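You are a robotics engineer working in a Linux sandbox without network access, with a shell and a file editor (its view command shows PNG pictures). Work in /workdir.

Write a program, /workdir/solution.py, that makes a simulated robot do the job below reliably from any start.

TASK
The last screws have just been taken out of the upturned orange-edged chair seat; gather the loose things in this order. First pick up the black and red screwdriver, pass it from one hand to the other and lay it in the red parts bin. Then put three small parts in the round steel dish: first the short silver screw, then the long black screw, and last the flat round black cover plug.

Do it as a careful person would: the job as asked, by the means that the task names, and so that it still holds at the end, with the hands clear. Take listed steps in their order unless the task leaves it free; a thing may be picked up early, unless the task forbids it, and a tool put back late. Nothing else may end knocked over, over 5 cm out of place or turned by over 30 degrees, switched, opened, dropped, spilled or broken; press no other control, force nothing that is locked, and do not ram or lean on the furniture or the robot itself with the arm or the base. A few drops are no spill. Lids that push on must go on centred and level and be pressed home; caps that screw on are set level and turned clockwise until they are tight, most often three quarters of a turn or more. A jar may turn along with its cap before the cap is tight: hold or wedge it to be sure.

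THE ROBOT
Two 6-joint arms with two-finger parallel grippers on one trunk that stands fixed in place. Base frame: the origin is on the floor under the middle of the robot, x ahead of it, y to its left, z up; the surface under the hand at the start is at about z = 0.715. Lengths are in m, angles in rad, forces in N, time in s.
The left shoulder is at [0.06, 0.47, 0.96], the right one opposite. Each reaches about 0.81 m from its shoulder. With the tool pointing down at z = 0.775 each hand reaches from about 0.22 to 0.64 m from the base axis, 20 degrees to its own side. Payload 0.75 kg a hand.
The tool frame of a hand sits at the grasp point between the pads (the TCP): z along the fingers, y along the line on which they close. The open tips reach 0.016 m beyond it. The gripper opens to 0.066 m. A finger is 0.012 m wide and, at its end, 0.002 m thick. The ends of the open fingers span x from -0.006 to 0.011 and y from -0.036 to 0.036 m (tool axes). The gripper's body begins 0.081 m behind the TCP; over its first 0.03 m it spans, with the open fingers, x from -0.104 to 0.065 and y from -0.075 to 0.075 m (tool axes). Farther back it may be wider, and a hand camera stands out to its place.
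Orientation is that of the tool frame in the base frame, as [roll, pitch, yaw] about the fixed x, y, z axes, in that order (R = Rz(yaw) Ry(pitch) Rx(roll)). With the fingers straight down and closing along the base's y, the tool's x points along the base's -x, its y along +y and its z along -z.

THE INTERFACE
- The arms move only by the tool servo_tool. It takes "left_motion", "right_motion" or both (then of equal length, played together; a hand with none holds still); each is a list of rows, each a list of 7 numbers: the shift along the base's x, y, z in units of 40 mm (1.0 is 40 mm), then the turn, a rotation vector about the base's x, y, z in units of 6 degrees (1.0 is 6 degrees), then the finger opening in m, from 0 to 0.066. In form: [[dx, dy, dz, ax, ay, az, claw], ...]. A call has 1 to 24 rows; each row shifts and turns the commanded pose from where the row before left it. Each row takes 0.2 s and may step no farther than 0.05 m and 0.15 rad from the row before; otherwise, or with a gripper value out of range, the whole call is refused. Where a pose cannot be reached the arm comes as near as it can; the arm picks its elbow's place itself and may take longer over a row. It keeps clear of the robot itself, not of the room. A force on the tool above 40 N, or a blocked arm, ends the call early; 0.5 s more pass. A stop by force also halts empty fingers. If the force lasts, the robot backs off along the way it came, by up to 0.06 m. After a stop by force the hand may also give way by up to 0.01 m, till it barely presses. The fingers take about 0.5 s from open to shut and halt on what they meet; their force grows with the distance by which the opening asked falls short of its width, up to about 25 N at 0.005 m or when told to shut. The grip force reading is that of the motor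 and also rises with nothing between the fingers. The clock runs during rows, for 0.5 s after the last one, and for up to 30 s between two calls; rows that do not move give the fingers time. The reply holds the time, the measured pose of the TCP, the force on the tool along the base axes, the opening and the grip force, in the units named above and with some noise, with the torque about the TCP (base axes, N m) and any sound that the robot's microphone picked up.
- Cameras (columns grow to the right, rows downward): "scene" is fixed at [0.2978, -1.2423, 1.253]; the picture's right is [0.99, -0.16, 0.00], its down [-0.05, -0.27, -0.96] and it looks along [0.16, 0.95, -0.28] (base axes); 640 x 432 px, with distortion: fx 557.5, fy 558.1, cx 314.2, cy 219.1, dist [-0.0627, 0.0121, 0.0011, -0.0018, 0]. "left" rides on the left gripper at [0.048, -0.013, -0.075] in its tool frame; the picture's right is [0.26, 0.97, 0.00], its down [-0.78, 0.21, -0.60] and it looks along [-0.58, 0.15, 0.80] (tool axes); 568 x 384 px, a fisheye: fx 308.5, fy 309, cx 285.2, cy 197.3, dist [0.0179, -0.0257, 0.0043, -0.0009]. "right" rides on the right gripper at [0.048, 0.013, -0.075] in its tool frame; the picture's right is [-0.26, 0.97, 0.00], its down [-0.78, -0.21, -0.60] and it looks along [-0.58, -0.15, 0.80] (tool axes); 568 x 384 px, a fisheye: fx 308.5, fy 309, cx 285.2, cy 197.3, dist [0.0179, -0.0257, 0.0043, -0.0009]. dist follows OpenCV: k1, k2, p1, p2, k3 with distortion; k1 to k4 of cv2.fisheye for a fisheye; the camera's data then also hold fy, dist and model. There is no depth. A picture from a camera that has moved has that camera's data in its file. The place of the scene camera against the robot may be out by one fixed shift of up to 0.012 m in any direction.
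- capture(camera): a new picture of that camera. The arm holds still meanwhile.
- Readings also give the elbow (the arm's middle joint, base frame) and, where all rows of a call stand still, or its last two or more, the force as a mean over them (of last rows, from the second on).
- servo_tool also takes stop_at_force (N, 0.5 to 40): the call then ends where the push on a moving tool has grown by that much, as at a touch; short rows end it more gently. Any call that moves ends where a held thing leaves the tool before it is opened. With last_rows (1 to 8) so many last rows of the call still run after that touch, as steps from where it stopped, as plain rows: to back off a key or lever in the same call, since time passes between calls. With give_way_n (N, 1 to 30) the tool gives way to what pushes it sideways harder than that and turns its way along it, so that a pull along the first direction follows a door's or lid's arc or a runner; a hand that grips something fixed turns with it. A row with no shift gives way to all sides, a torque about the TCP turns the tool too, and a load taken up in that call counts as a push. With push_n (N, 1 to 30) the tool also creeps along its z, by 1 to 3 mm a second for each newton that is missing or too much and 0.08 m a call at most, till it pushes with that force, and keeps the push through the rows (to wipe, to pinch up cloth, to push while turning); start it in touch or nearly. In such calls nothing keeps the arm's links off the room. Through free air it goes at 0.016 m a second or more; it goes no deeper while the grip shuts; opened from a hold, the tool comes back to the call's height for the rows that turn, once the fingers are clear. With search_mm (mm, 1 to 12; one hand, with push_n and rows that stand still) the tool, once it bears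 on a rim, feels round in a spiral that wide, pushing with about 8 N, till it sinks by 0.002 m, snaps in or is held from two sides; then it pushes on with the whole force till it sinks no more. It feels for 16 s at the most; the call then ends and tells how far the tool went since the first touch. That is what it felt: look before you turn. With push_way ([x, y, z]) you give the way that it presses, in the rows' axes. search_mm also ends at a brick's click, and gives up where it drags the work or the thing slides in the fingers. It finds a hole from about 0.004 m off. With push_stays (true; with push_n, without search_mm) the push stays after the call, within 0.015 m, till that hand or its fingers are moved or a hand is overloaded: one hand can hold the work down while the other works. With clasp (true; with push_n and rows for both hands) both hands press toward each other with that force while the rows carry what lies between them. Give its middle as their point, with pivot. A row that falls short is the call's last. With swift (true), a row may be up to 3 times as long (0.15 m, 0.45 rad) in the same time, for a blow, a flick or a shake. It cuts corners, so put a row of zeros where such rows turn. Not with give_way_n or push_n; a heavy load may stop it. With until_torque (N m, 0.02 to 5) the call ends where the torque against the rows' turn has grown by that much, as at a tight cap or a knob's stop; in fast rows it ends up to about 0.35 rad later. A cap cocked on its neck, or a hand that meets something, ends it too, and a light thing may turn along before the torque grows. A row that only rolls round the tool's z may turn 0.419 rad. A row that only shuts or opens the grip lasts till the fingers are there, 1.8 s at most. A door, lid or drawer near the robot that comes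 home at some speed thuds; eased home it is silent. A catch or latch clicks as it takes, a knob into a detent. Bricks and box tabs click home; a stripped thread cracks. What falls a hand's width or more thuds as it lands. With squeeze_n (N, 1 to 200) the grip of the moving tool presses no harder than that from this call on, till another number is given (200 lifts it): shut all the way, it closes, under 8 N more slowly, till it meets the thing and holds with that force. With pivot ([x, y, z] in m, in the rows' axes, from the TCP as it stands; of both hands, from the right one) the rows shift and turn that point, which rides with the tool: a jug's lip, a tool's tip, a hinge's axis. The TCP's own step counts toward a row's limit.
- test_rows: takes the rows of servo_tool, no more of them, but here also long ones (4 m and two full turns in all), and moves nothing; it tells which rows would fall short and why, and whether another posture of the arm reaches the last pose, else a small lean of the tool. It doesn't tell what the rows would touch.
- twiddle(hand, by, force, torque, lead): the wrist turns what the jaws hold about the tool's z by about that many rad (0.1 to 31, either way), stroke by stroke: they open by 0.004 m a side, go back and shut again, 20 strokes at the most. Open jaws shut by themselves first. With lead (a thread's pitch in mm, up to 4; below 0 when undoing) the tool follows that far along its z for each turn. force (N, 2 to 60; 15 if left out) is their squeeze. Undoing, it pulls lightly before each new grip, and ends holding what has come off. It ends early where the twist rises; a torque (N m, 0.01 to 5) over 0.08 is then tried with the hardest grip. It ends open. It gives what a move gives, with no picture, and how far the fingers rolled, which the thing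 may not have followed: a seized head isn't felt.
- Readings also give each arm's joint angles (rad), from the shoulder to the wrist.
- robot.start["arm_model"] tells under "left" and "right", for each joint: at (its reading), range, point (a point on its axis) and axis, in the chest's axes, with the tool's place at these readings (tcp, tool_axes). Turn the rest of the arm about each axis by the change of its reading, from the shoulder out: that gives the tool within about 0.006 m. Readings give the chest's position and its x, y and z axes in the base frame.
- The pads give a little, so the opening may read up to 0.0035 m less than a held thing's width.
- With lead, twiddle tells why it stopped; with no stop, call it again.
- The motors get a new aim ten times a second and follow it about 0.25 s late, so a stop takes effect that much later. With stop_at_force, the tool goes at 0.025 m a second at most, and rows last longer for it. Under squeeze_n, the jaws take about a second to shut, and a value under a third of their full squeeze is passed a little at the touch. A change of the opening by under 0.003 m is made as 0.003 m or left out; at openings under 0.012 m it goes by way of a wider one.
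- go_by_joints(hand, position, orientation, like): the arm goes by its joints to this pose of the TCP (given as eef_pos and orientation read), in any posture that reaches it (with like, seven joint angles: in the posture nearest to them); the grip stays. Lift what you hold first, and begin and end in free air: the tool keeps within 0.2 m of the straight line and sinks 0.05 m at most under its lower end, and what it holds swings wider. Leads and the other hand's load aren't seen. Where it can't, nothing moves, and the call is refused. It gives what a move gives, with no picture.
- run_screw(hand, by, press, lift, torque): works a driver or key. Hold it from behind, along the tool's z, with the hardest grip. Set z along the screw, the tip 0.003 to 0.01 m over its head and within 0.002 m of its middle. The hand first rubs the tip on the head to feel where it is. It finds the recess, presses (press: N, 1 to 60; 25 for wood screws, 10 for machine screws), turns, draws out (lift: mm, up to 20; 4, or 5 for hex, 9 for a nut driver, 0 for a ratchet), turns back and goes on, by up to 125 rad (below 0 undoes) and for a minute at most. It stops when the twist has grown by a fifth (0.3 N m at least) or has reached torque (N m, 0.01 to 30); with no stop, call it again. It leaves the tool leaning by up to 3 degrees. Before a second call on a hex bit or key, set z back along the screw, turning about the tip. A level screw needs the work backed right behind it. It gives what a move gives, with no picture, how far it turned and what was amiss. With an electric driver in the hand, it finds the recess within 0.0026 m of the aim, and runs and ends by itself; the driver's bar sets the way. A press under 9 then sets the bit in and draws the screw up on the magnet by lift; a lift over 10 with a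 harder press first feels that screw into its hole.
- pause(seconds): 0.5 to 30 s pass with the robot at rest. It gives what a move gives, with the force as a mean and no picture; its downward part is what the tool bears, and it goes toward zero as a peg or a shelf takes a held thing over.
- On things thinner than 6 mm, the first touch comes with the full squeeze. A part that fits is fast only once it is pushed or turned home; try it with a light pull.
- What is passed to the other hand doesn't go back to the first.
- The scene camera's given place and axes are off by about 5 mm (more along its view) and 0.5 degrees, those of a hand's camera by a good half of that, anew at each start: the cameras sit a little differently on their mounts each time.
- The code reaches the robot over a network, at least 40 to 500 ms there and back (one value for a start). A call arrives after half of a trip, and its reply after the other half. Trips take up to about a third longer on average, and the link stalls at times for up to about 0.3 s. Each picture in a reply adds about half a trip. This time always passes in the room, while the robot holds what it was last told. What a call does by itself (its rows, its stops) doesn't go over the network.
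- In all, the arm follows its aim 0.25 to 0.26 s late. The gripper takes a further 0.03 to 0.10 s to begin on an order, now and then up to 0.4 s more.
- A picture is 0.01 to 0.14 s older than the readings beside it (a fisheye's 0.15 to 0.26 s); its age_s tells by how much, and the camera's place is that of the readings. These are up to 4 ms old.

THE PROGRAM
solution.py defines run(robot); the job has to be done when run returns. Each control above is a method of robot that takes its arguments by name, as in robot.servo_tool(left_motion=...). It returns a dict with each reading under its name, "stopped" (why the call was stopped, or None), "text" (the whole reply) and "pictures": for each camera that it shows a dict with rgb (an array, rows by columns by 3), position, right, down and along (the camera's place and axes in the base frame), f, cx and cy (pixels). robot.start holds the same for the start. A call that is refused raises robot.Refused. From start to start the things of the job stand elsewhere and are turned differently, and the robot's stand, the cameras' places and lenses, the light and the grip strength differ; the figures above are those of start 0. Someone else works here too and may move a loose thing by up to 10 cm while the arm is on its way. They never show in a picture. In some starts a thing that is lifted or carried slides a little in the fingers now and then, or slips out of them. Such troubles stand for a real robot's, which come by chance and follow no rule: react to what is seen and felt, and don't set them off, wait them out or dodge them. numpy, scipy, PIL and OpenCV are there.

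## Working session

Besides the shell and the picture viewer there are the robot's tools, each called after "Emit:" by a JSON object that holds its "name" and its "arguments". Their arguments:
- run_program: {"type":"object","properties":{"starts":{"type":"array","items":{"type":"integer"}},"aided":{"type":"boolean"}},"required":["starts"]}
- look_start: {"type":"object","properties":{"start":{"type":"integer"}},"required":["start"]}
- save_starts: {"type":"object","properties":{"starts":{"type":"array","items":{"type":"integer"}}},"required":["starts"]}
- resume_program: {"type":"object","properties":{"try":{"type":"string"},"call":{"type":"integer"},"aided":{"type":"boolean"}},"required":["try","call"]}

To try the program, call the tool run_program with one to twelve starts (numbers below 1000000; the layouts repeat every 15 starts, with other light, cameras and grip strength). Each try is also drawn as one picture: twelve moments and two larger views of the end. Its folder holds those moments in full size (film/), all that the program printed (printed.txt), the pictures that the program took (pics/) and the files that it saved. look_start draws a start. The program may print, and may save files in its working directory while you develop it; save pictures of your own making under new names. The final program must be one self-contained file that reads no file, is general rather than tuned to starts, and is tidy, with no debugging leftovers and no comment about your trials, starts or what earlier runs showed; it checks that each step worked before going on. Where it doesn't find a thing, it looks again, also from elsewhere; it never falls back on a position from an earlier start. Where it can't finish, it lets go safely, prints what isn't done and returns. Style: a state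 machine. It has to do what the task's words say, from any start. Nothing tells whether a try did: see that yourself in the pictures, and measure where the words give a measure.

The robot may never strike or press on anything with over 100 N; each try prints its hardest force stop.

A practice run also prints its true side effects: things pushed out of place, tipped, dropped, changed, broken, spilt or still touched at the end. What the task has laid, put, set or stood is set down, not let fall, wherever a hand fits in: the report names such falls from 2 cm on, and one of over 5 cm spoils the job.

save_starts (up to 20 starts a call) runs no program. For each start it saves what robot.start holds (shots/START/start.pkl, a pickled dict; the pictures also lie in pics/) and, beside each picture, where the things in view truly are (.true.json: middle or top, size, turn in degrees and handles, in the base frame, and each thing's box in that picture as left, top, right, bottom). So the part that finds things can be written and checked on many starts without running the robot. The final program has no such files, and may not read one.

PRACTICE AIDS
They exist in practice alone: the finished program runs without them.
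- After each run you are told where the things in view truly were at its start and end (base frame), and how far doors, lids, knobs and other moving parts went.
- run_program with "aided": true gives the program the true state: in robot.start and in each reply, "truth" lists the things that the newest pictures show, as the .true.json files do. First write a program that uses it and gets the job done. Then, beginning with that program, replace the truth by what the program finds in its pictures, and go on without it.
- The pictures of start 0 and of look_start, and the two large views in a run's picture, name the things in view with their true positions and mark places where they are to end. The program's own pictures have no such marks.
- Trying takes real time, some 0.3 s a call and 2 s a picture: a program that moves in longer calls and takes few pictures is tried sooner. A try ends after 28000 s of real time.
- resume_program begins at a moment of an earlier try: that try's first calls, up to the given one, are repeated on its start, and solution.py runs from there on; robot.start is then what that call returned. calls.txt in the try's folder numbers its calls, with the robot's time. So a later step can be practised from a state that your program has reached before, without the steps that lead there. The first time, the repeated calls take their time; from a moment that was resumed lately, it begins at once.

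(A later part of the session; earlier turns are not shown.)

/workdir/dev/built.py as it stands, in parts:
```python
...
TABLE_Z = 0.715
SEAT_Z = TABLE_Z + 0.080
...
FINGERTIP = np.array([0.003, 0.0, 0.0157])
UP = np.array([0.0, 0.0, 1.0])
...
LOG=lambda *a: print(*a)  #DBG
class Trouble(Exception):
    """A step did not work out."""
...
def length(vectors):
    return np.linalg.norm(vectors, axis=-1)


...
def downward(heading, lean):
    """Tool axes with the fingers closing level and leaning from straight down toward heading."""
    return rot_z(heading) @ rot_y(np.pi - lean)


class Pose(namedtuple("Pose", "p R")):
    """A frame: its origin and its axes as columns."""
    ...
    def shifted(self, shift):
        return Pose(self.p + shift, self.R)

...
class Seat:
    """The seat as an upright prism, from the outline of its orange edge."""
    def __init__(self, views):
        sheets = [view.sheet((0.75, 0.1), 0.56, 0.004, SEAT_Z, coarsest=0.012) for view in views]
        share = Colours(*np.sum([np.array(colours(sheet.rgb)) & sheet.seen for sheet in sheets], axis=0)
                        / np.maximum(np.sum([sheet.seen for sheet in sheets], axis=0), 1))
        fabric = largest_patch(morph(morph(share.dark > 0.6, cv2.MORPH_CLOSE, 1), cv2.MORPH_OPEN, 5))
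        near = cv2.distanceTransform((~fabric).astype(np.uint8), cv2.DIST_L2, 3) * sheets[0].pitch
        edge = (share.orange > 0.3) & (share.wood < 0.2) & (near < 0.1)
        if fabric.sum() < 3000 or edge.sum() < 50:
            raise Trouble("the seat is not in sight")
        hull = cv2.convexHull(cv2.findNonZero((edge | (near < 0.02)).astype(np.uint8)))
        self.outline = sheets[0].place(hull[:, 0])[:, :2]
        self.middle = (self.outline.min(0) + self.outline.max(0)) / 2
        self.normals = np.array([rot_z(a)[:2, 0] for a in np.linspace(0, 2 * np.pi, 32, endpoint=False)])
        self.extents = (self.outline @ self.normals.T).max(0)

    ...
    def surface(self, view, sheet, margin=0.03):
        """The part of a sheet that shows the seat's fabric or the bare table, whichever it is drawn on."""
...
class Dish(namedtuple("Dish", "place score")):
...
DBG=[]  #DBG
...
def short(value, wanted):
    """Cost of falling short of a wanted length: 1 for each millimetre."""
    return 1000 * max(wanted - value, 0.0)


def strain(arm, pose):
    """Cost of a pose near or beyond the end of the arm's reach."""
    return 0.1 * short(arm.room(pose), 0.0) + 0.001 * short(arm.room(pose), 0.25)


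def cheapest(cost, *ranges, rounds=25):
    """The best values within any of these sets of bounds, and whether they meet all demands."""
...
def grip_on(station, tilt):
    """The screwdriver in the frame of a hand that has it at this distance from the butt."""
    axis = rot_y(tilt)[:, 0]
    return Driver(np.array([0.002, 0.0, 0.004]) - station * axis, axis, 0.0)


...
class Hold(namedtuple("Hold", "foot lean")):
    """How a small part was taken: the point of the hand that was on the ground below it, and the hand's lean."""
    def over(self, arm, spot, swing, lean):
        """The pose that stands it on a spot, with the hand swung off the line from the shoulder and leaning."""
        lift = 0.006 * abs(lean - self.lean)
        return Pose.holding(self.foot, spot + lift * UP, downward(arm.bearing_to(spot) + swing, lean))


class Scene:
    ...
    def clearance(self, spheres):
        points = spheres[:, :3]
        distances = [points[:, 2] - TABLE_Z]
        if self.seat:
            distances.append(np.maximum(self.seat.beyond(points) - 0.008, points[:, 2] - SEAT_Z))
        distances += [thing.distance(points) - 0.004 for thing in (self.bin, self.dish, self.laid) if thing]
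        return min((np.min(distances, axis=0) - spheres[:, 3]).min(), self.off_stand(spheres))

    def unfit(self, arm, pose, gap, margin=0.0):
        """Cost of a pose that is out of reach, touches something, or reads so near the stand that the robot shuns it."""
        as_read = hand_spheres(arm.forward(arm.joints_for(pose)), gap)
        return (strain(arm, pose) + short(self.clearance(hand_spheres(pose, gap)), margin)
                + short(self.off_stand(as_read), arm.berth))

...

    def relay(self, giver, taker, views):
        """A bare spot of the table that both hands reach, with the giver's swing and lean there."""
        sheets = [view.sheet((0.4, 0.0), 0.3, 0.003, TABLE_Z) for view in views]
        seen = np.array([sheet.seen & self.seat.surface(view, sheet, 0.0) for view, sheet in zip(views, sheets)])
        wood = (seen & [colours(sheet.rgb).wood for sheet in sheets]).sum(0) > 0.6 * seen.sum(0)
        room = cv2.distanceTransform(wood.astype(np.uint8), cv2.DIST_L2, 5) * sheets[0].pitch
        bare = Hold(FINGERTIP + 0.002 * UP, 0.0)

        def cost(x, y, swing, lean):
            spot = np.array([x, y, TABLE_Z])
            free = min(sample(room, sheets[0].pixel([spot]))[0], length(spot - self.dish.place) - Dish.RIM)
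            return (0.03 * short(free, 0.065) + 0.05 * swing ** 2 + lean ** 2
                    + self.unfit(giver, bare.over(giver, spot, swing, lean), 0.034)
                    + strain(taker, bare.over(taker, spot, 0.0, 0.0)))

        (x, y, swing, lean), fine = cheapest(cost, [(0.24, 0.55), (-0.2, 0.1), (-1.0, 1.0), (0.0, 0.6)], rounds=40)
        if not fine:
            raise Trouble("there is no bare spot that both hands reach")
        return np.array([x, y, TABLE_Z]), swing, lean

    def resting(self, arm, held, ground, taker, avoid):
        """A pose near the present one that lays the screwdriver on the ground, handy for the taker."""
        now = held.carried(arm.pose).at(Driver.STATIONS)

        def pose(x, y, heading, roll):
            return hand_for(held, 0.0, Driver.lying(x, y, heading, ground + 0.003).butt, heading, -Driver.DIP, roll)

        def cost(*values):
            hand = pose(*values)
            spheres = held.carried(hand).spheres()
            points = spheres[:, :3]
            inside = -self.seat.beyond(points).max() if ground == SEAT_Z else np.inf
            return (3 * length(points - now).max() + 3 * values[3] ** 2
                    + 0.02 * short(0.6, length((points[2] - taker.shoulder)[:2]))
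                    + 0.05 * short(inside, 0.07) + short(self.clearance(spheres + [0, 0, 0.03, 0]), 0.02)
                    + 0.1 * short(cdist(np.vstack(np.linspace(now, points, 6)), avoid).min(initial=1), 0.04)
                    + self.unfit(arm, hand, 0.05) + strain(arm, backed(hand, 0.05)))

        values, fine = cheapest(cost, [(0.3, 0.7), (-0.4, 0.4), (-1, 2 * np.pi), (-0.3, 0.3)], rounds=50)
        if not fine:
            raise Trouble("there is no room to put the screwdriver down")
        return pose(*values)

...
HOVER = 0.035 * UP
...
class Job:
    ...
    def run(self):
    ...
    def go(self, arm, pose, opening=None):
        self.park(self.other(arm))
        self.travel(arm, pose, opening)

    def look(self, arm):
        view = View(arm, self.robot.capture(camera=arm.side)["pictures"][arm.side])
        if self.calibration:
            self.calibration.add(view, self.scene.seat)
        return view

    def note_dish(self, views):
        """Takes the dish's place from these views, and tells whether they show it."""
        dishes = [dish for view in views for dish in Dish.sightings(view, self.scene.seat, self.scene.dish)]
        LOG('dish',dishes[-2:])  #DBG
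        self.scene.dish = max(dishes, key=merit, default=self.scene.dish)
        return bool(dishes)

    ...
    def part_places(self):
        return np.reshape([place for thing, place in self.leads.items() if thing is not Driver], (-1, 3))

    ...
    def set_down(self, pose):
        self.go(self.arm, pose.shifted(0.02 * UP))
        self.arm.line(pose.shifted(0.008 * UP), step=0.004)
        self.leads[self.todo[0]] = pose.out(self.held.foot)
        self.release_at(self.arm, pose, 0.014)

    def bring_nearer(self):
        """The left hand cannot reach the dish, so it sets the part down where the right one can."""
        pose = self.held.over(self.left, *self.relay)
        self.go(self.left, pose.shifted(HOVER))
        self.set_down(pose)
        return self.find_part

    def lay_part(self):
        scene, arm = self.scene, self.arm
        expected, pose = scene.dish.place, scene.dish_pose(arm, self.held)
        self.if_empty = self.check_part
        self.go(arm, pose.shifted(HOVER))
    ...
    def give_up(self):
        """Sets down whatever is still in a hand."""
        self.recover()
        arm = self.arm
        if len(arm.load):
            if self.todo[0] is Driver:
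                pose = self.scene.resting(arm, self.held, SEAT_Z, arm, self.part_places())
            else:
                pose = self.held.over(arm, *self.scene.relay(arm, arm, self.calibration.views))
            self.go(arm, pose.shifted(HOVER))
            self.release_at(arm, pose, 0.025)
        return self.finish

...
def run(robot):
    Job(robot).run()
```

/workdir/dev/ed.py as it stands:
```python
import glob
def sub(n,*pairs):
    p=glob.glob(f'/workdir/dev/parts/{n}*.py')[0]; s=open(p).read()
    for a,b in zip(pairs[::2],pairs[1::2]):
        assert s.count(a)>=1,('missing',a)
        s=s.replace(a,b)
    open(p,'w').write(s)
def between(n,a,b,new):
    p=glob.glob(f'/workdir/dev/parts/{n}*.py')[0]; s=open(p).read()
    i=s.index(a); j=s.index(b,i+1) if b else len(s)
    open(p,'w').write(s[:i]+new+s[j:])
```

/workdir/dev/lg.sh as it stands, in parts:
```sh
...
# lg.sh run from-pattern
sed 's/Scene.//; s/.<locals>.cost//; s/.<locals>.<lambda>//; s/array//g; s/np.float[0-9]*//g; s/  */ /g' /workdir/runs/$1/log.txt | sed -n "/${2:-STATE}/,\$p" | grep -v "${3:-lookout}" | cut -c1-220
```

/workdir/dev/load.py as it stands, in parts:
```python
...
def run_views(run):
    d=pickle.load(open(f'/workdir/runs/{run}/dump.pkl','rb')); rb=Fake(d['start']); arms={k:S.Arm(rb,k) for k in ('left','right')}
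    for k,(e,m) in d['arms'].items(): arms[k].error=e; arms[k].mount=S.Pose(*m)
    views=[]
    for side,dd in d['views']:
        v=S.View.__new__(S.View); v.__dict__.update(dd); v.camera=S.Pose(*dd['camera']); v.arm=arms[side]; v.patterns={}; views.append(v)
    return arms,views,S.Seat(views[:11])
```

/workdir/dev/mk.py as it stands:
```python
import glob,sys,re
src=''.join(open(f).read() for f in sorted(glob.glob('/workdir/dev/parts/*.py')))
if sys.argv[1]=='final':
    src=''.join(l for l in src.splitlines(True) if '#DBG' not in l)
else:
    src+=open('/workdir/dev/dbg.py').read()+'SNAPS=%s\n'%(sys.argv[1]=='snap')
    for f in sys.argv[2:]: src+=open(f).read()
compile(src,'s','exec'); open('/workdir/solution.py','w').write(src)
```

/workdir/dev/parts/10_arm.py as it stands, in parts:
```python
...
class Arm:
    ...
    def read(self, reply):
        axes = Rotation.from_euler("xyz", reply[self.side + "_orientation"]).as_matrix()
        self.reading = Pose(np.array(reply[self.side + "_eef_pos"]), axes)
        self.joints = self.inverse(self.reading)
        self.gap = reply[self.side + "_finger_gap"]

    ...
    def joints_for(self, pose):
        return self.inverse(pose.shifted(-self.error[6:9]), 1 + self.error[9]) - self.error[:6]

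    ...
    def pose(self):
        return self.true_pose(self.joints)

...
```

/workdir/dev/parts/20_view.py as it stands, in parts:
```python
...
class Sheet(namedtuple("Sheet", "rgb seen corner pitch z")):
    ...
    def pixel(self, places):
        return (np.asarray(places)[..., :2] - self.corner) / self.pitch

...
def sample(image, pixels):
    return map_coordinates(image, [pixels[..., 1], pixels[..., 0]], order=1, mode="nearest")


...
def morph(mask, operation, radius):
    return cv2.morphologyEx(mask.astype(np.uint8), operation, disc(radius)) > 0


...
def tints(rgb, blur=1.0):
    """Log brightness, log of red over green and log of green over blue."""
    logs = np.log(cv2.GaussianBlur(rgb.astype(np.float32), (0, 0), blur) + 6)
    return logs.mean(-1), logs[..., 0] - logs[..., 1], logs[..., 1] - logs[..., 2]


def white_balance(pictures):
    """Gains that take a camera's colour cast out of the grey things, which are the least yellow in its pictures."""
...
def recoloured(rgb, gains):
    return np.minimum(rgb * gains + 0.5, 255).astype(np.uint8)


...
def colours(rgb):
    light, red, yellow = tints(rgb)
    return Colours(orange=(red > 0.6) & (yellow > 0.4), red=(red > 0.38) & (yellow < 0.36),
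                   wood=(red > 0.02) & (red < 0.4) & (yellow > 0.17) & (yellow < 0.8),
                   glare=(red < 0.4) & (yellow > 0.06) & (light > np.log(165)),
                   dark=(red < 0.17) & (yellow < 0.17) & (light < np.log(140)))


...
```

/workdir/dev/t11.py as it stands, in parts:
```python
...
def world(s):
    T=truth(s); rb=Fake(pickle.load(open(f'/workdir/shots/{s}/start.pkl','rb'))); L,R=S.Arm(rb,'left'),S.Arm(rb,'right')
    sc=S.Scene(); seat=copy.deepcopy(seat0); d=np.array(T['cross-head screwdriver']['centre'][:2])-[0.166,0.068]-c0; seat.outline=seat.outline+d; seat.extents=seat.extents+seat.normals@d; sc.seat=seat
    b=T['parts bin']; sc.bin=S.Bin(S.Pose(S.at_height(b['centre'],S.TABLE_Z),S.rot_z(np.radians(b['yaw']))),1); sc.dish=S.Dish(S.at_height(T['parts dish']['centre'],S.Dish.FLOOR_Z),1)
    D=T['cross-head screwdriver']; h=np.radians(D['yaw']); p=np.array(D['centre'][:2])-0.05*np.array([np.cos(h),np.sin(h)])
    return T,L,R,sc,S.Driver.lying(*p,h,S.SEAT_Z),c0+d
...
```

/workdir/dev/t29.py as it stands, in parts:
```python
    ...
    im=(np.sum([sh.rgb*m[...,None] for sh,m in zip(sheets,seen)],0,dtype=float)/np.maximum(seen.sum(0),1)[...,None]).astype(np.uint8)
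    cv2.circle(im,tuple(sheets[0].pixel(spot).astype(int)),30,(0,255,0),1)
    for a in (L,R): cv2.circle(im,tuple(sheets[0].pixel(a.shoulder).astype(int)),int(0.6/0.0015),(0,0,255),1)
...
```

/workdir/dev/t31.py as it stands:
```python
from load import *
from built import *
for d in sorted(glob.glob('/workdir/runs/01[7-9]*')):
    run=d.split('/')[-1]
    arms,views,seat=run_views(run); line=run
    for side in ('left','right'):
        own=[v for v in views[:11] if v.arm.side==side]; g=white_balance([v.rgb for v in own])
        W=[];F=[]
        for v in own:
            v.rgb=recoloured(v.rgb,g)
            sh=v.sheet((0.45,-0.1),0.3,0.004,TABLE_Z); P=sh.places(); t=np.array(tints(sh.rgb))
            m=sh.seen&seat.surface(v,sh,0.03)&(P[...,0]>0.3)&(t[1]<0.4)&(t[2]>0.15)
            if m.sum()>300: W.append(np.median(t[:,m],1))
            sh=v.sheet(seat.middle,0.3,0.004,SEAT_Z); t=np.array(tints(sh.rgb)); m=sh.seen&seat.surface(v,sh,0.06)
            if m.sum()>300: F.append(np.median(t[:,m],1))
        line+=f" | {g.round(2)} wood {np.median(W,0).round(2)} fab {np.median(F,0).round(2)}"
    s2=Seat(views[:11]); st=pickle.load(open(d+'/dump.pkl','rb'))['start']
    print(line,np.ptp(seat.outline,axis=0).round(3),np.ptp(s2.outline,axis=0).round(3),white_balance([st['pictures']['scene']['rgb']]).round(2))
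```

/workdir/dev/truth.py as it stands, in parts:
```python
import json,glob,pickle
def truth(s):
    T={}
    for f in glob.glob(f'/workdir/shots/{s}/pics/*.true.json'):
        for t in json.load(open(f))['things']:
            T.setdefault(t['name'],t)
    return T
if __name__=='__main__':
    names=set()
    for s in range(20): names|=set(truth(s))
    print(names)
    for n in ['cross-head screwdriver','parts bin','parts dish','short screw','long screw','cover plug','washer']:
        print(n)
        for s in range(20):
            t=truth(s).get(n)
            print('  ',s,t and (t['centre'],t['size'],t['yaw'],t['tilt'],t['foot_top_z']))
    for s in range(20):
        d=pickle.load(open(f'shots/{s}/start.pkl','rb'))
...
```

```bash
cd /workdir/runs; grep -B4 "no longer\|left the tool" 01[5-9]*/log.txt | grep -v "bin\|lookout" | sed 's/array//g; s/np.float[0-9]*//g; s/  */ /g' | cut -c1-200 | head -50; for f in 01[7-9]*/log.txt; do echo -n "$f: "; grep " dish " $f | grep -o "^\[[0-9]*\|place=array(\[[^]]*" | sed 's/place=array(\[//; s/  */ /g' | awk '/^\[/{n=$0;next}{split($0,a,","); if(!s||(a[1]-x)^2+(a[2]-y)^2>0.0001){printf "%s (%s,%s) ",n,a[1],a[2]; x=a[1];y=a[2];s=1}}'; echo; done
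```

```text
015_start9/log.txt-[155 373] dish []
015_start9/log.txt-[157 377] dish [Dish(place=([ 0.394 , -0.3352, 0.717 ]), score=0.4516600966453552)]
015_start9/log.txt-[157 377] cheapest Scene.dish_pose.<locals>.cost 0.0 [ 0.002 -2.861 -0.02 0.009] 448
015_start9/log.txt:[158 382] !! stopped in row 12 (right hand): the held thing left the tool; the commanded pose is now the measured one ["right joints allow a turn about the tool's z of: [2.967, -2.9
015_start9/log.txt:[158 382] TROUBLE the right arm stopped short (stopped in row 12 (right hand): the held thing left the tool; the commanded pose is now the measured one)
--
016_start9/log.txt-[35 483] approach 0.03 [3.9 2. 6.3]
016_start9/log.txt-[36 485] approach 0.01 [-0.6 -1.8 -0.2]
016_start9/log.txt-[37 487] approach 0.0 [ 1.5 2. -0.5]
016_start9/log.txt-[38 488] approach + [ 0.4 0.6 -0.5]
016_start9/log.txt:[41 496] !! stopped in row 6 (right hand): the held thing left the tool; the commanded pose is now the measured one ["right joints allow a turn about the tool's z of: [2.793, -3.142
--
019_start12/log.txt-[49 154] cheapest Scene.plan_laying.<locals>.<lambda> 0.0 [ 1.068 0.003 0.156 -0.015 0.02 0. 0.243] 5782
--
019_start20/log.txt-[33 86] approach + [-0.2 0.1 -2. ]
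019_start20/log.txt-[34 87] approach + [-0.5 0.6 -2. ]
019_start20/log.txt-[35 89] approach + [-0.4 1.1 -2.2]
019_start20/log.txt-[36 92] gap left 0.0307
019_start20/log.txt:[37 94] !! stopped in row 6 (left hand): the held thing left the tool; the commanded pose is now the measured one ["left joints allow a turn about the tool's z of: [3.665, -2.269]"
019_start20/log.txt:[37 94] TROUBLE the left arm stopped short (stopped in row 6 (left hand): the held thing left the tool; the commanded pose is now the measured one)
--
019_start21/log.txt-[69 219] cheapest Scene.plan_laying.<locals>.<lambda> -0.06 [ 0.063 -0.023 0.18 -0.208 0.042 0. -0.091] 7154
--
019_start21/log.txt-[78 261] cheapest Scene.plan_laying.<locals>.<lambda> -0.07 [ 0.038 -0.023 0.181 -0.204 0.042 0. -0.091] 7154
--
019_start21/log.txt-[87 301] cheapest Scene.plan_laying.<locals>.<lambda> -0.07 [ 0.093 -0.023 0.18 -0.205 0.04 0.001 -0.09 ] 7154
--
019_start21/log.txt-[96 342] cheapest Scene.plan_laying.<locals>.<lambda> -0.06 [ 0.028 -0.017 0.18 -0.07 0.043 0.002 -0.062] 7154
017_start0/log.txt: [24 ( 0.3586, -0.2044) 
017_start1/log.txt: [24 ( 0.2926, -0.1574) 
017_start2/log.txt: [24 ( 0.3383, -0.1974) 
017_start3/log.txt: [24 ( 0.422 , -0.1747) 
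018_start0/log.txt: [24 ( 0.358 , -0.2053) 
018_start4/log.txt: [24 ( 0.3852, -0.2415) 
018_start5/log.txt: [25 ( 0.3431, -0.2571) 
018_start6/log.txt: [24 ( 0.4635, -0.1649) 
018_start7/log.txt: [24 ( 0.37 , -0.1322) 
018_start8/log.txt: [24 ( 0.433 , -0.1976) 
019_start10/log.txt: [24 ( 0.3794, -0.1198) 
019_start11/log.txt: [24 ( 0.3644, -0.1695) 
019_start12/log.txt: [24 ( 0.3892, -0.2097) 
019_start13/log.txt: [24 ( 0.3258, -0.1584) 
019_start14/log.txt: [24 ( 0.3785, -0.2499) 
019_start20/log.txt: [24 ( 0.3437, -0.2574) 
019_start21/log.txt: [24 ( 0.463 , -0.1662) 
019_start9/log.txt: [24 ( 0.3946, -0.3326) 
```

```bash
cd /workdir/dev; export OMP_NUM_THREADS=1; python - <<'E'
s=open('load.py').read()
s=s.replace("    return arms,views,S.Seat(views[:11])","""    if int(run[:3])<=20:
        for a in arms.values():
            g=S.white_balance([v.rgb for v in views[:11] if v.arm is a])
            for v in views:
                if v.arm is a: v.rgb=S.recoloured(v.rgb,g)
    return arms,views,S.Seat(views[:11])""")
open('load.py','w').write(s)
from ed import *
sub('25','''        edge = (share.orange > 0.3) & (share.wood < 0.2) & (near < 0.1)
''','''        edge = (share.orange > 0.3) & (share.wood < 0.2) & (near < 0.1)
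        edge &= cv2.blur(1.0 * edge, (9, 9)) > 0.15
''')
between('50','    def relay(self','    def resting(self','''    def elbow_room(self, views):
        """A function that tells how far a spot is from anything but bare table; later views count for more."""
        votes = 0.0
        for view in views:
            sheet = view.sheet((0.4, 0.0), 0.3, 0.003, TABLE_Z)
            light, red, _ = tints(sheet.rgb)
            seen = sheet.seen & self.seat.surface(view, sheet, 0.0)
            wood = seen & colours(sheet.rgb).wood & (red > 0.075)
            if wood.any():
                wood &= light < np.median(light[wood]) + 0.35
            votes = np.where(seen, 0.7 * votes + np.where(morph(wood, cv2.MORPH_CLOSE, 1), 1.0, -2.5), votes)
        DBG.append(votes)  #DBG
        room = cv2.distanceTransform((votes > 0).astype(np.uint8), cv2.DIST_L2, 5) * sheet.pitch
        return lambda spot: min(sample(room, sheet.pixel([spot]))[0], length(spot - self.dish.place) - Dish.RIM)

    def relay(self, giver, taker, views, best_lean=0.0):
        """A bare spot of the table that both hands reach, with the giver's swing and lean there."""
        room, hold = self.elbow_room(views), Hold(FINGERTIP + 0.002 * UP, best_lean)

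        def cost(x, y, swing, lean):
            spot = np.array([x, y, TABLE_Z])
            return (0.03 * short(room(spot), 0.06) + 0.004 * short(x, 0.33) + 0.05 * swing ** 2 + (lean - best_lean) ** 2
                    + self.unfit(giver, hold.over(giver, spot, swing, lean), 0.034)
                    + strain(taker, hold.over(taker, spot, 0.0, 0.0)))

        (x, y, swing, lean), fine = cheapest(cost, [(0.26, 0.55), (-0.2, 0.1), (-1.0, 1.0), (0.0, 0.6)], rounds=40)
        if not fine:
            raise Trouble("there is no bare spot that both hands reach")
        return np.array([x, y, TABLE_Z]), swing, lean

''')
sub('60','''        self.go(self.left, pose.shifted(HOVER))
        self.set_down(pose)
''','''        self.go(self.left, pose.shifted(HOVER))
        self.note_dish([self.look(self.left)])
        LOG('room',self.scene.elbow_room(self.calibration.views)(self.relay[0]))  #DBG
        if self.scene.elbow_room(self.calibration.views)(self.relay[0]) < 0.02:
            self.relay = self.scene.relay(self.left, self.right, self.calibration.views, self.held.lean)
            raise Trouble("the spot on the table is no longer bare")
        self.set_down(pose)
''')
s=open('t29.py').read()
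s=s.replace("    cv2.circle(im,tuple(sheets[0].pixel(spot)","    m=cv2.resize(1.0*(DBG[-1]>0),im.shape[:2])<0.5; im[m]=im[m]*0.6+[0,0,90]\n    cv2.circle(im,tuple(sheets[0].pixel(spot)")
open('t29.py','w').write(s)
E
python t29.py; python t31.py | awk '{print $1,$(NF-8),$(NF-7),$(NF-6),$(NF-5),$(NF-4),$(NF-3)}'
```

```text
017_start1 (np.float64(0.02), array([ 0.33 , -0.021, -0.028,  0.154])) plug [0.25, 0.011, 0.719]
019_start21 (np.float64(0.03), array([ 0.331, -0.022, -0.06 ,  0.153])) plug [0.313, -0.102, 0.719]
018_start7 (np.float64(0.48), array([ 0.304, -0.039,  0.068,  0.169])) plug [0.251, -0.043, 0.719]
019_start10 (np.float64(0.08), array([ 0.311, -0.012, -0.019,  0.068])) plug [0.222, -0.02, 0.719]
019_start11 (np.float64(0.05), array([ 0.331, -0.037, -0.012,  0.21 ])) plug [0.259, -0.151, 0.719]
019_start12 (np.float64(0.06), array([ 0.33 , -0.031,  0.344,  0.223])) plug [0.229, 0.05, 0.719]
019_start13 (np.float64(0.09), array([ 0.359, -0.036,  0.337,  0.255])) plug [0.268, 0.033, 0.719]
018_start0 (np.float64(0.4), array([ 0.343, -0.09 ,  0.013,  0.345])) plug [0.323, -0.032, 0.719]
018_start8 (np.float64(0.02), array([ 0.33 , -0.02 , -0.044,  0.141])) plug [0.322, -0.221, 0.719]
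017_start0 [0.532 0.424] [0.532 0.42 ] [1.02
017_start1 0.01] [0.532 0.428] [0.532 0.428] [1.07
017_start2 0.44 ] [0.524 0.44 ] [1.01
017_start3 0.01] [0.532 0.428] [0.532 0.428] [1.09
018_start0 0.02] [0.532 0.424] [0.532 0.424] [1.02
018_start4 0.01 0.02] [0.528 0.428] [0.528 0.428]
018_start5 0.02 0.01] [0.532 0.432] [0.528 0.432]
018_start6 [0.544 0.42 ] [0.544 0.42 ]
018_start7 0.02 0.02] [0.532 0.424] [0.532 0.424]
018_start8 0.02 0.02] [0.532 0.428] [0.532 0.428]
019_start10 0.01 0.02] [0.524 0.424] [0.524 0.424]
019_start11 [0.528 0.42 ] [0.528 0.42 ]
019_start12 0.02 0.02] [0.524 0.416] [0.524 0.416]
019_start13 0.02 0.01] [0.532 0.428] [0.532 0.428]
019_start14 0.02 0.02] [0.528 0.428] [0.528 0.428]
019_start20 0.02] [0.528 0.432] [0.528 0.432] [1.03
019_start21 [0.544 0.42 ] [0.544 0.42 ]
019_start9 0.02 0.02] [0.532 0.424] [0.532 0.424]
```

View /workdir/dev/m.png

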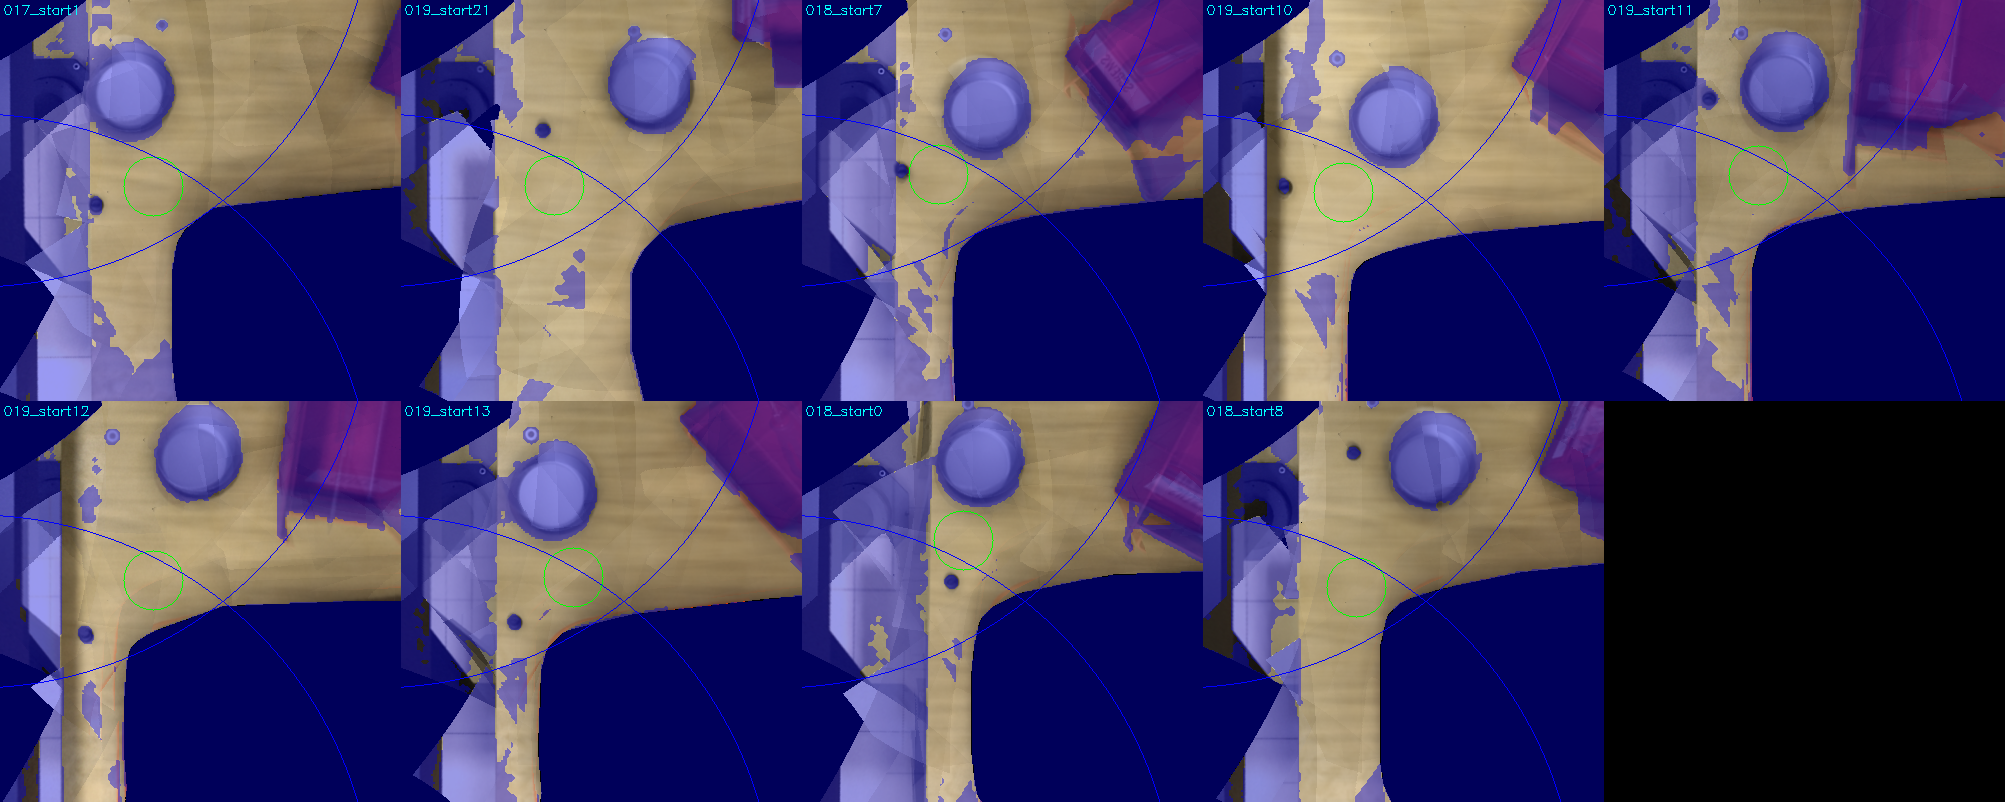

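```bash
cd /workdir/dev; export OMP_NUM_THREADS=1; python - <<'E'
from ed import *
sub('50','''            light, red, _ = tints(sheet.rgb)
            seen = sheet.seen & self.seat.surface(view, sheet, 0.0)
            wood = seen & colours(sheet.rgb).wood & (red > 0.075)
            if wood.any():
                wood &= light < np.median(light[wood]) + 0.35
            votes = np.where(seen, 0.7 * votes + np.where(morph(wood, cv2.MORPH_CLOSE, 1), 1.0, -2.5), votes)
        DBG.append(votes)  #DBG
        room = cv2.distanceTransform((votes > 0).astype(np.uint8), cv2.DIST_L2, 5) * sheet.pitch
''','''            wood = colours(sheet.rgb).wood & (tints(sheet.rgb)[1] > 0.065)
            votes = np.where(sheet.seen & self.seat.surface(view, sheet, 0.0), 0.7 * votes + wood - 0.55, votes)
        DBG.append(morph(votes > 0, cv2.MORPH_CLOSE, 1))  #DBG
        room = cv2.distanceTransform(morph(votes > 0, cv2.MORPH_CLOSE, 1).astype(np.uint8), cv2.DIST_L2, 5) * sheet.pitch
''')
sub('50','''                    + 0.05 * short(inside, 0.07) + short(self.clearance(spheres + [0, 0, 0.03, 0]), 0.02)
                    + 0.1 * short(cdist(np.vstack(np.linspace(now, points, 6)), avoid).min(initial=1), 0.04)
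''','''                    + 0.05 * short(inside, 0.07) + short(self.clearance(spheres + [0, 0, 0.03, 0]), 0.02)
                    + 0.1 * short(cdist(np.vstack(np.linspace(now, points, 6)), avoid).min(initial=1), 0.04)
''','''if ground == SEAT_Z else np.inf
''','''if ground == SEAT_Z else points[:, 0].min() - 0.26
''')
sub('60','''                pose = self.scene.resting(arm, self.held, SEAT_Z, arm, self.part_places())
''','''                pose = self.scene.resting(arm, self.held, TABLE_Z if self.passed else SEAT_Z, arm, self.part_places())
''')
E
python t29.py; cat > t32.py <<'E'
from t11 import *
for s in range(15):
    T,L,R,sc,drv,sh=world(s); av=np.array([T[k]['centre'] for k in ('cover plug','short screw','long screw')]); print(s)
    for tilt in (0.4,2.45):
        R.joints=R.joints_for(S.Pose(np.array([0.5,-0.3,1.0]),S.downward(0,0.3)))
        try: sc.resting(R,S.grip_on(0.122,tilt),S.TABLE_Z,R,av)
        except S.Trouble as e: print(e)
    L.joints=L.joints_for(S.Pose(np.array([0.45,0.1,0.9]),S.downward(-0.5,0.3)))
    try: sc.resting(L,S.grip_on(0.045,0.3),S.SEAT_Z,L,av)
    except S.Trouble as e: print(e)
E
python t32.py | tr '\n' ' ' | sed 's/resting//g; s/  */ /g'
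```

```text
017_start1 (np.float64(0.03), array([ 0.331, -0.021,  0.028,  0.165])) plug [0.25, 0.011, 0.719]
019_start21 (np.float64(0.03), array([ 0.331, -0.022, -0.06 ,  0.153])) plug [0.313, -0.102, 0.719]
018_start7 (np.float64(0.02), array([ 0.33 , -0.017,  0.08 ,  0.129])) plug [0.251, -0.043, 0.719]
019_start10 (np.float64(0.05), array([ 0.33 , -0.002, -0.05 ,  0.067])) plug [0.222, -0.02, 0.719]
019_start11 (np.float64(0.02), array([ 0.33 , -0.018,  0.21 ,  0.136])) plug [0.259, -0.151, 0.719]
019_start12 (np.float64(0.06), array([ 0.33 , -0.031,  0.344,  0.223])) plug [0.229, 0.05, 0.719]
019_start13 (np.float64(0.02), array([ 0.33 , -0.025,  0.118,  0.146])) plug [0.268, 0.033, 0.719]
018_start0 (np.float64(0.24), array([ 0.375, -0.074,  0.106,  0.339])) plug [0.323, -0.032, 0.719]
018_start8 (np.float64(0.02), array([ 0.33 , -0.02 , -0.044,  0.141])) plug [0.322, -0.221, 0.719]
0 1.16 [ 0.538 -0.387 2.611 0. ] 2016 1.1 [ 0.493 -0.156 4.899 0.012] 1008 0.64 [0.557 0.167 3.805 0.032] 2184 1 1.19 [ 0.513 -0.207 4.297 -0. ] 1344 1.1 [ 0.553 -0.147 4.575 -0.001] 952 0.58 [ 0.58 0.195 2.676 -0.014] 2240 2 1.21 [ 0.463 -0.239 4.39 -0. ] 1904 1.15 [ 0.374 -0.316 -0.533 0.019] 2128 0.41 [ 0.496 0.074 2.322 -0.001] 1960 3 1.19 [ 0.518 -0.206 4.275 -0. ] 1568 1.14 [ 0.584 -0.4 2.484 0.01 ] 2128 0.7 [ 0.594 0.216 3.357 -0.005] 1792 4 1.19 [ 0.517 -0.204 4.293 -0. ] 1512 1.11 [ 0.46 -0.174 5.098 0.023] 1344 0.42 [ 0.478 0.058 2.153 -0.008] 1288 5 1.17 [ 0.536 -0.399 2.291 0. ] 2856 1.11 [ 0.41 -0.169 5.26 -0.01 ] 2016 0.42 [ 0.539 0.127 2.73 -0.006] 1624 6 1.16 [ 0.527 -0.393 2.532 -0. ] 2184 1.15 [ 0.559 -0.399 2.331 0.008] 2464 2.05 [ 0.513 0.261 4.686 -0.002] 1904 7 1.16 [ 0.527 -0.387 2.576 0. ] 2240 1.11 [ 0.373 -0.245 5.669 0.01 ] 2072 0.51 [0.545 0.201 2.683 0.007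] 2352 8 1.32 [ 0.397 -0.321 5.086 -0. ] 1624 1.1 [ 0.556 -0.146 4.557 -0.004] 1456 0.71 [ 0.598 0.228 3.113 -0.01 ] 1288 9 1.46 [ 0.383 -0.203 5.697 0. ] 2296 2.54 [ 0.321 -0.4 4.967 0.005] 2856 1.31 [0.574 0.126 3.688 0.17 ] 1904 10 1.16 [ 0.527 -0.391 2.55 0. ] 1512 1.11 [ 0.48 -0.167 4.918 0.004] 1512 0.41 [0.535 0.126 2.738 0.006] 1680 11 1.24 [ 0.425 -0.273 4.427 -0. ] 2520 1.2 [ 0.394 -0.353 -0.68 0.02 ] 1736 0.49 [0.538 0.2 2.678 0.011] 1736 12 1.25 [ 0.461 -0.284 4.329 0. ] 2856 1.34 [ 0.534 -0.118 3.217 0.038] 2856 0.42 [0.5 0.198 2.691 0.01 ] 1568 13 1.2 [ 0.477 -0.229 4.381 -0. ] 2520 1.13 [ 0.373 -0.292 5.693 0.005] 1848 0.41 [0.532 0.117 2.853 0.019] 2072 14 1.27 [ 0.504 -0.166 3.164 -0. ] 2856 1.3 [ 0.466 -0.299 3.986 0.012] 2856 1.04 [ 0.477 0.137 0.557 -0.02 ] 2016 
```

View /workdir/dev/m.png

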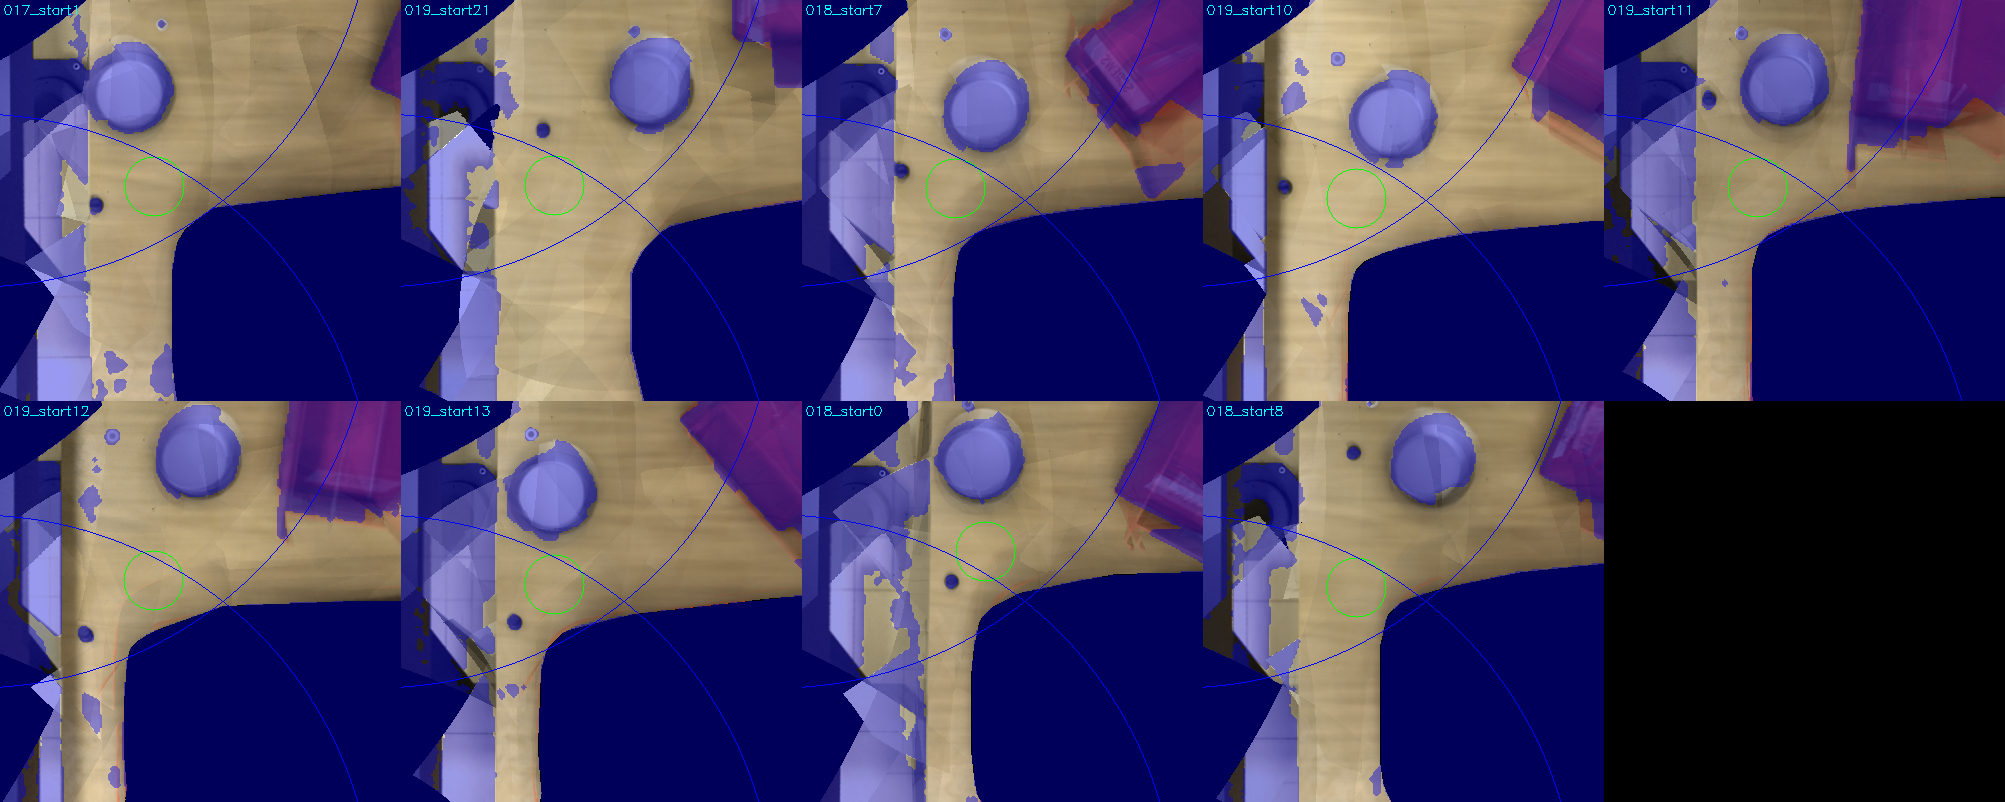

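```bash
cd /workdir/dev; python mk.py log
```

```text
(no output)
```

Emit:
{"name": "run_program", "arguments": {"starts": [25,11,27,36]}}

```text
start 25: the program ran to its end; ended at 502 s after 186 calls; force stops 0; side effects: none; picture: runs/021_start25/film.png
truly, at the start (base frame, m): cross-head screwdriver middle [0.566, 0.304, 0.808], turned -172.0 degrees; parts bin middle [0.677, -0.263, 0.777], turned 30.0 degrees; short screw middle [0.4, 0.236, 0.802], turned -90.0 degrees; parts dish middle [0.378, -0.121, 0.727], turned -84.0 degrees; long screw middle [0.419, 0.116, 0.8], turned -90.0 degrees; cover plug middle [0.222, -0.02, 0.719], turned -83.0 degrees; washer middle [0.3, -0.214, 0.716], turned -90.0 degrees
truly, at the end (base frame, m): cross-head screwdriver middle [0.687, -0.214, 0.808], turned 27.0 degrees; parts bin middle [0.676, -0.264, 0.778], turned 31.0 degrees; short screw middle [0.373, -0.136, 0.724], turned 155.0 degrees; parts dish middle [0.378, -0.121, 0.727], turned -84.0 degrees; long screw middle [0.375, -0.107, 0.724], turned 139.0 degrees; cover plug middle [0.405, -0.123, 0.723], turned -110.0 degrees; washer middle [0.3, -0.214, 0.716], turned -90.0 degrees; seat plate middle [0.595, -0.635, 0.746], turned -90.0 degrees; chair seat middle [0.584, 0.246, 0.763], turned -90.0 degrees; tilt tension knob middle [0.647, -0.635, 0.764], turned to 0.0 degrees (shut 0.0, open 720.0)
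truly, parts that move: front left wheel pair turns from 0 (shut) to 360 (open) degrees: 0 at the start, 0 to 0 on the way, 0 at the end; tilt tension knob turns from 0 (shut) to 720 (open) degrees: 0 at the start, 0 to 0 on the way, 0 at the end; front right armrest hole slides from 0 (shut) to 0 (open) mm: -0 at the start, -0 to -0 on the way, -0 at the end; front left plate hole slides from 0 (shut) to 0 (open) mm: -0 at the start, -0 to -0 on the way, -0 at the end; front right plate hole slides from 0 (shut) to 0 (open) mm: -0 at the start, -0 to -0 on the way, -0 at the end; back right armrest hole slides from 0 (shut) to 0 (open) mm: -0 at the start, -0 to -0 on the way, -0 at the end; front left armrest hole slides from 0 (shut) to 0 (open) mm: -0 at the start, -0 to -0 on the way, -0 at the end; back left armrest hole slides from 0 (shut) to 0 (open) mm: -0 at the start, -0 to -0 on the way, -0 at the end
pick_part: the right fingers shut to 0 mm, which is no proper hold
All put away.

start 11: the program ran to its end; ended at 416 s after 144 calls; force stops 0; side effects: none; picture: runs/021_start11/film.png
truly, at the start (base frame, m): cross-head screwdriver middle [0.573, 0.268, 0.808], turned -172.0 degrees; parts bin middle [0.556, -0.228, 0.777], turned -173.0 degrees; short screw middle [0.407, 0.2, 0.802], turned -90.0 degrees; parts dish middle [0.366, -0.168, 0.727], turned -83.0 degrees; long screw middle [0.426, 0.08, 0.8], turned -90.0 degrees; cover plug middle [0.259, -0.151, 0.719], turned 38.0 degrees; washer middle [0.307, -0.25, 0.716], turned -90.0 degrees
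truly, at the end (base frame, m): cross-head screwdriver middle [0.574, -0.212, 0.76], turned 105.0 degrees; parts bin middle [0.556, -0.228, 0.778], turned -173.0 degrees; short screw middle [0.349, -0.185, 0.727], turned -125.0 degrees; parts dish middle [0.366, -0.168, 0.727], turned -83.0 degrees; long screw middle [0.38, -0.146, 0.724], turned -92.0 degrees; cover plug middle [0.382, -0.181, 0.723], turned 34.0 degrees; washer middle [0.307, -0.25, 0.716], turned -90.0 degrees; seat plate middle [0.645, -0.635, 0.746], turned -90.0 degrees; chair seat middle [0.591, 0.21, 0.763], turned -90.0 degrees
truly, parts that move: front right plate hole slides from 0 (shut) to 0 (open) mm: -0 at the start, -0 to -0 on the way, -0 at the end; front left armrest hole slides from 0 (shut) to 0 (open) mm: -0 at the start, -0 to -0 on the way, -0 at the end; back right armrest hole slides from 0 (shut) to 0 (open) mm: -0 at the start, -0 to -0 on the way, -0 at the end; front right armrest hole slides from 0 (shut) to 0 (open) mm: -0 at the start, -0 to -0 on the way, -0 at the end; front left plate hole slides from 0 (shut) to 0 (open) mm: -0 at the start, -0 to -0 on the way, -0 at the end; back left armrest hole slides from 0 (shut) to 0 (open) mm: -0 at the start, -0 to -0 on the way, -0 at the end; tilt tension knob turns from 0 (shut) to 720 (open) degrees: 0 at the start, 0 to 0 on the way, 0 at the end; back right plate hole slides from 0 (shut) to 0 (open) mm: -0 at the start, -0 to -0 on the way, -0 at the end
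All put away.

start 27: the program ran to its end; ended at 500 s after 183 calls; force stops 0; side effects: none; picture: runs/021_start27/film.png
truly, at the start (base frame, m): cross-head screwdriver middle [0.534, 0.268, 0.808], turned -172.0 degrees; parts bin middle [0.602, -0.271, 0.777], turned -171.0 degrees; short screw middle [0.368, 0.2, 0.802], turned -90.0 degrees; parts dish middle [0.39, -0.213, 0.727], turned -55.0 degrees; long screw middle [0.387, 0.08, 0.8], turned -90.0 degrees; cover plug middle [0.229, 0.05, 0.719], turned 177.0 degrees; front left wheel pair middle [0.35, 0.918, 0.964], turned to 0.0 degrees (shut 0.0, open 360.0); castor middle [0.373, 0.933, 0.965], turned -70.0 degrees; front right castor hole middle [0.587, 0.903, 0.981], turned to 0.0 degrees (shut 0.0, open 360.0); castor middle [0.293, 1.025, 0.965], turned -120.0 degrees; front right wheel pair middle [0.266, 1.032, 0.964], turned to 0.0 degrees (shut 0.0, open 360.0); washer middle [0.268, -0.25, 0.716], turned -90.0 degrees
truly, at the end (base frame, m): cross-head screwdriver middle [0.623, -0.298, 0.802], turned -86.0 degrees; parts bin middle [0.594, -0.237, 0.778], turned -169.0 degrees; short screw middle [0.35, -0.203, 0.724], turned 105.0 degrees; parts dish middle [0.39, -0.213, 0.727], turned -55.0 degrees; long screw middle [0.4, -0.238, 0.724], turned -103.0 degrees; cover plug middle [0.387, -0.192, 0.723], turned 116.0 degrees; washer middle [0.268, -0.25, 0.716], turned -90.0 degrees; seat plate middle [0.595, -0.635, 0.746], turned -90.0 degrees; tilt tension knob middle [0.647, -0.635, 0.764], turned to 0.0 degrees (shut 0.0, open 720.0); chair seat middle [0.552, 0.21, 0.763], turned -90.0 degrees
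truly, parts that move: front left wheel pair turns from 0 (shut) to 360 (open) degrees: 0 at the start, 0 to 0 on the way, 0 at the end; front right castor hole turns from 0 (shut) to 360 (open) degrees: 0 at the start, 0 to 0 on the way, 0 at the end; front right wheel pair turns from 0 (shut) to 360 (open) degrees: 0 at the start, 0 to 0 on the way, 0 at the end; front left armrest hole slides from 0 (shut) to 0 (open) mm: -0 at the start, -0 to -0 on the way, -0 at the end; tilt tension knob turns from 0 (shut) to 720 (open) degrees: 0 at the start, 0 to 0 on the way, 0 at the end; front right armrest hole slides from 0 (shut) to 0 (open) mm: -0 at the start, -0.1 to -0 on the way, -0.1 at the end; front left plate hole slides from 0 (shut) to 0 (open) mm: -0 at the start, -0 to -0 on the way, -0 at the end; front right plate hole slides from 0 (shut) to 0 (open) mm: -0 at the start, -0 to -0 on the way, -0 at the end
pick_part: the right hand stays 8 mm off its aim
All put away.

start 36: the program ran to its end; ended at 485 s after 183 calls; force stops 0; side effects: none; picture: runs/021_start36/film.png
truly, at the start (base frame, m): cross-head screwdriver middle [0.716, 0.268, 0.808], turned -172.0 degrees; parts bin middle [0.713, -0.304, 0.777], turned -89.0 degrees; short screw middle [0.55, 0.2, 0.802], turned -90.0 degrees; parts dish middle [0.467, -0.162, 0.727], turned 168.0 degrees; long screw middle [0.569, 0.08, 0.8], turned -90.0 degrees; cover plug middle [0.313, -0.102, 0.719], turned 15.0 degrees; front left wheel pair middle [0.4, 0.918, 0.964], turned to 0.0 degrees (shut 0.0, open 360.0); castor middle [0.423, 0.934, 0.965], turned -70.0 degrees; castor middle [0.343, 1.025, 0.965], turned -120.0 degrees; front right wheel pair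 middle [0.316, 1.032, 0.964], turned to 0.0 degrees (shut 0.0, open 360.0); front right castor hole middle [0.637, 0.903, 0.981], turned to 0.0 degrees (shut 0.0, open 360.0); washer middle [0.45, -0.25, 0.716], turned -90.0 degrees
truly, at the end (base frame, m): cross-head screwdriver middle [0.679, -0.321, 0.763], turned 174.0 degrees; parts bin middle [0.713, -0.304, 0.778], turned -89.0 degrees; short screw middle [0.463, -0.179, 0.724], turned 150.0 degrees; parts dish middle [0.467, -0.162, 0.727], turned 169.0 degrees; long screw middle [0.467, -0.151, 0.724], turned 126.0 degrees; cover plug middle [0.49, -0.173, 0.723], turned -9.0 degrees; washer middle [0.45, -0.25, 0.716], turned -90.0 degrees; seat plate middle [0.645, -0.635, 0.746], turned -90.0 degrees
truly, parts that move: front left wheel pair turns from 0 (shut) to 360 (open) degrees: 0 at the start, 0 to 0 on the way, 0 at the end; front right wheel pair turns from 0 (shut) to 360 (open) degrees: 0 at the start, 0 to 0 on the way, 0 at the end; front right castor hole turns from 0 (shut) to 360 (open) degrees: 0 at the start, 0 to 0 on the way, 0 at the end; front right armrest hole slides from 0 (shut) to 0 (open) mm: -0 at the start, -0.1 to -0 on the way, -0.1 at the end; front left armrest hole slides from 0 (shut) to 0 (open) mm: -0 at the start, -0 to -0 on the way, -0 at the end; tilt tension knob turns from 0 (shut) to 720 (open) degrees: 0 at the start, 0 to 0 on the way, 0 at the end; front left plate hole slides from 0 (shut) to 0 (open) mm: -0 at the start, -0 to -0 on the way, -0 at the end; front right plate hole slides from 0 (shut) to 0 (open) mm: -0 at the start, -0 to -0 on the way, -0 at the end
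All put away.
```

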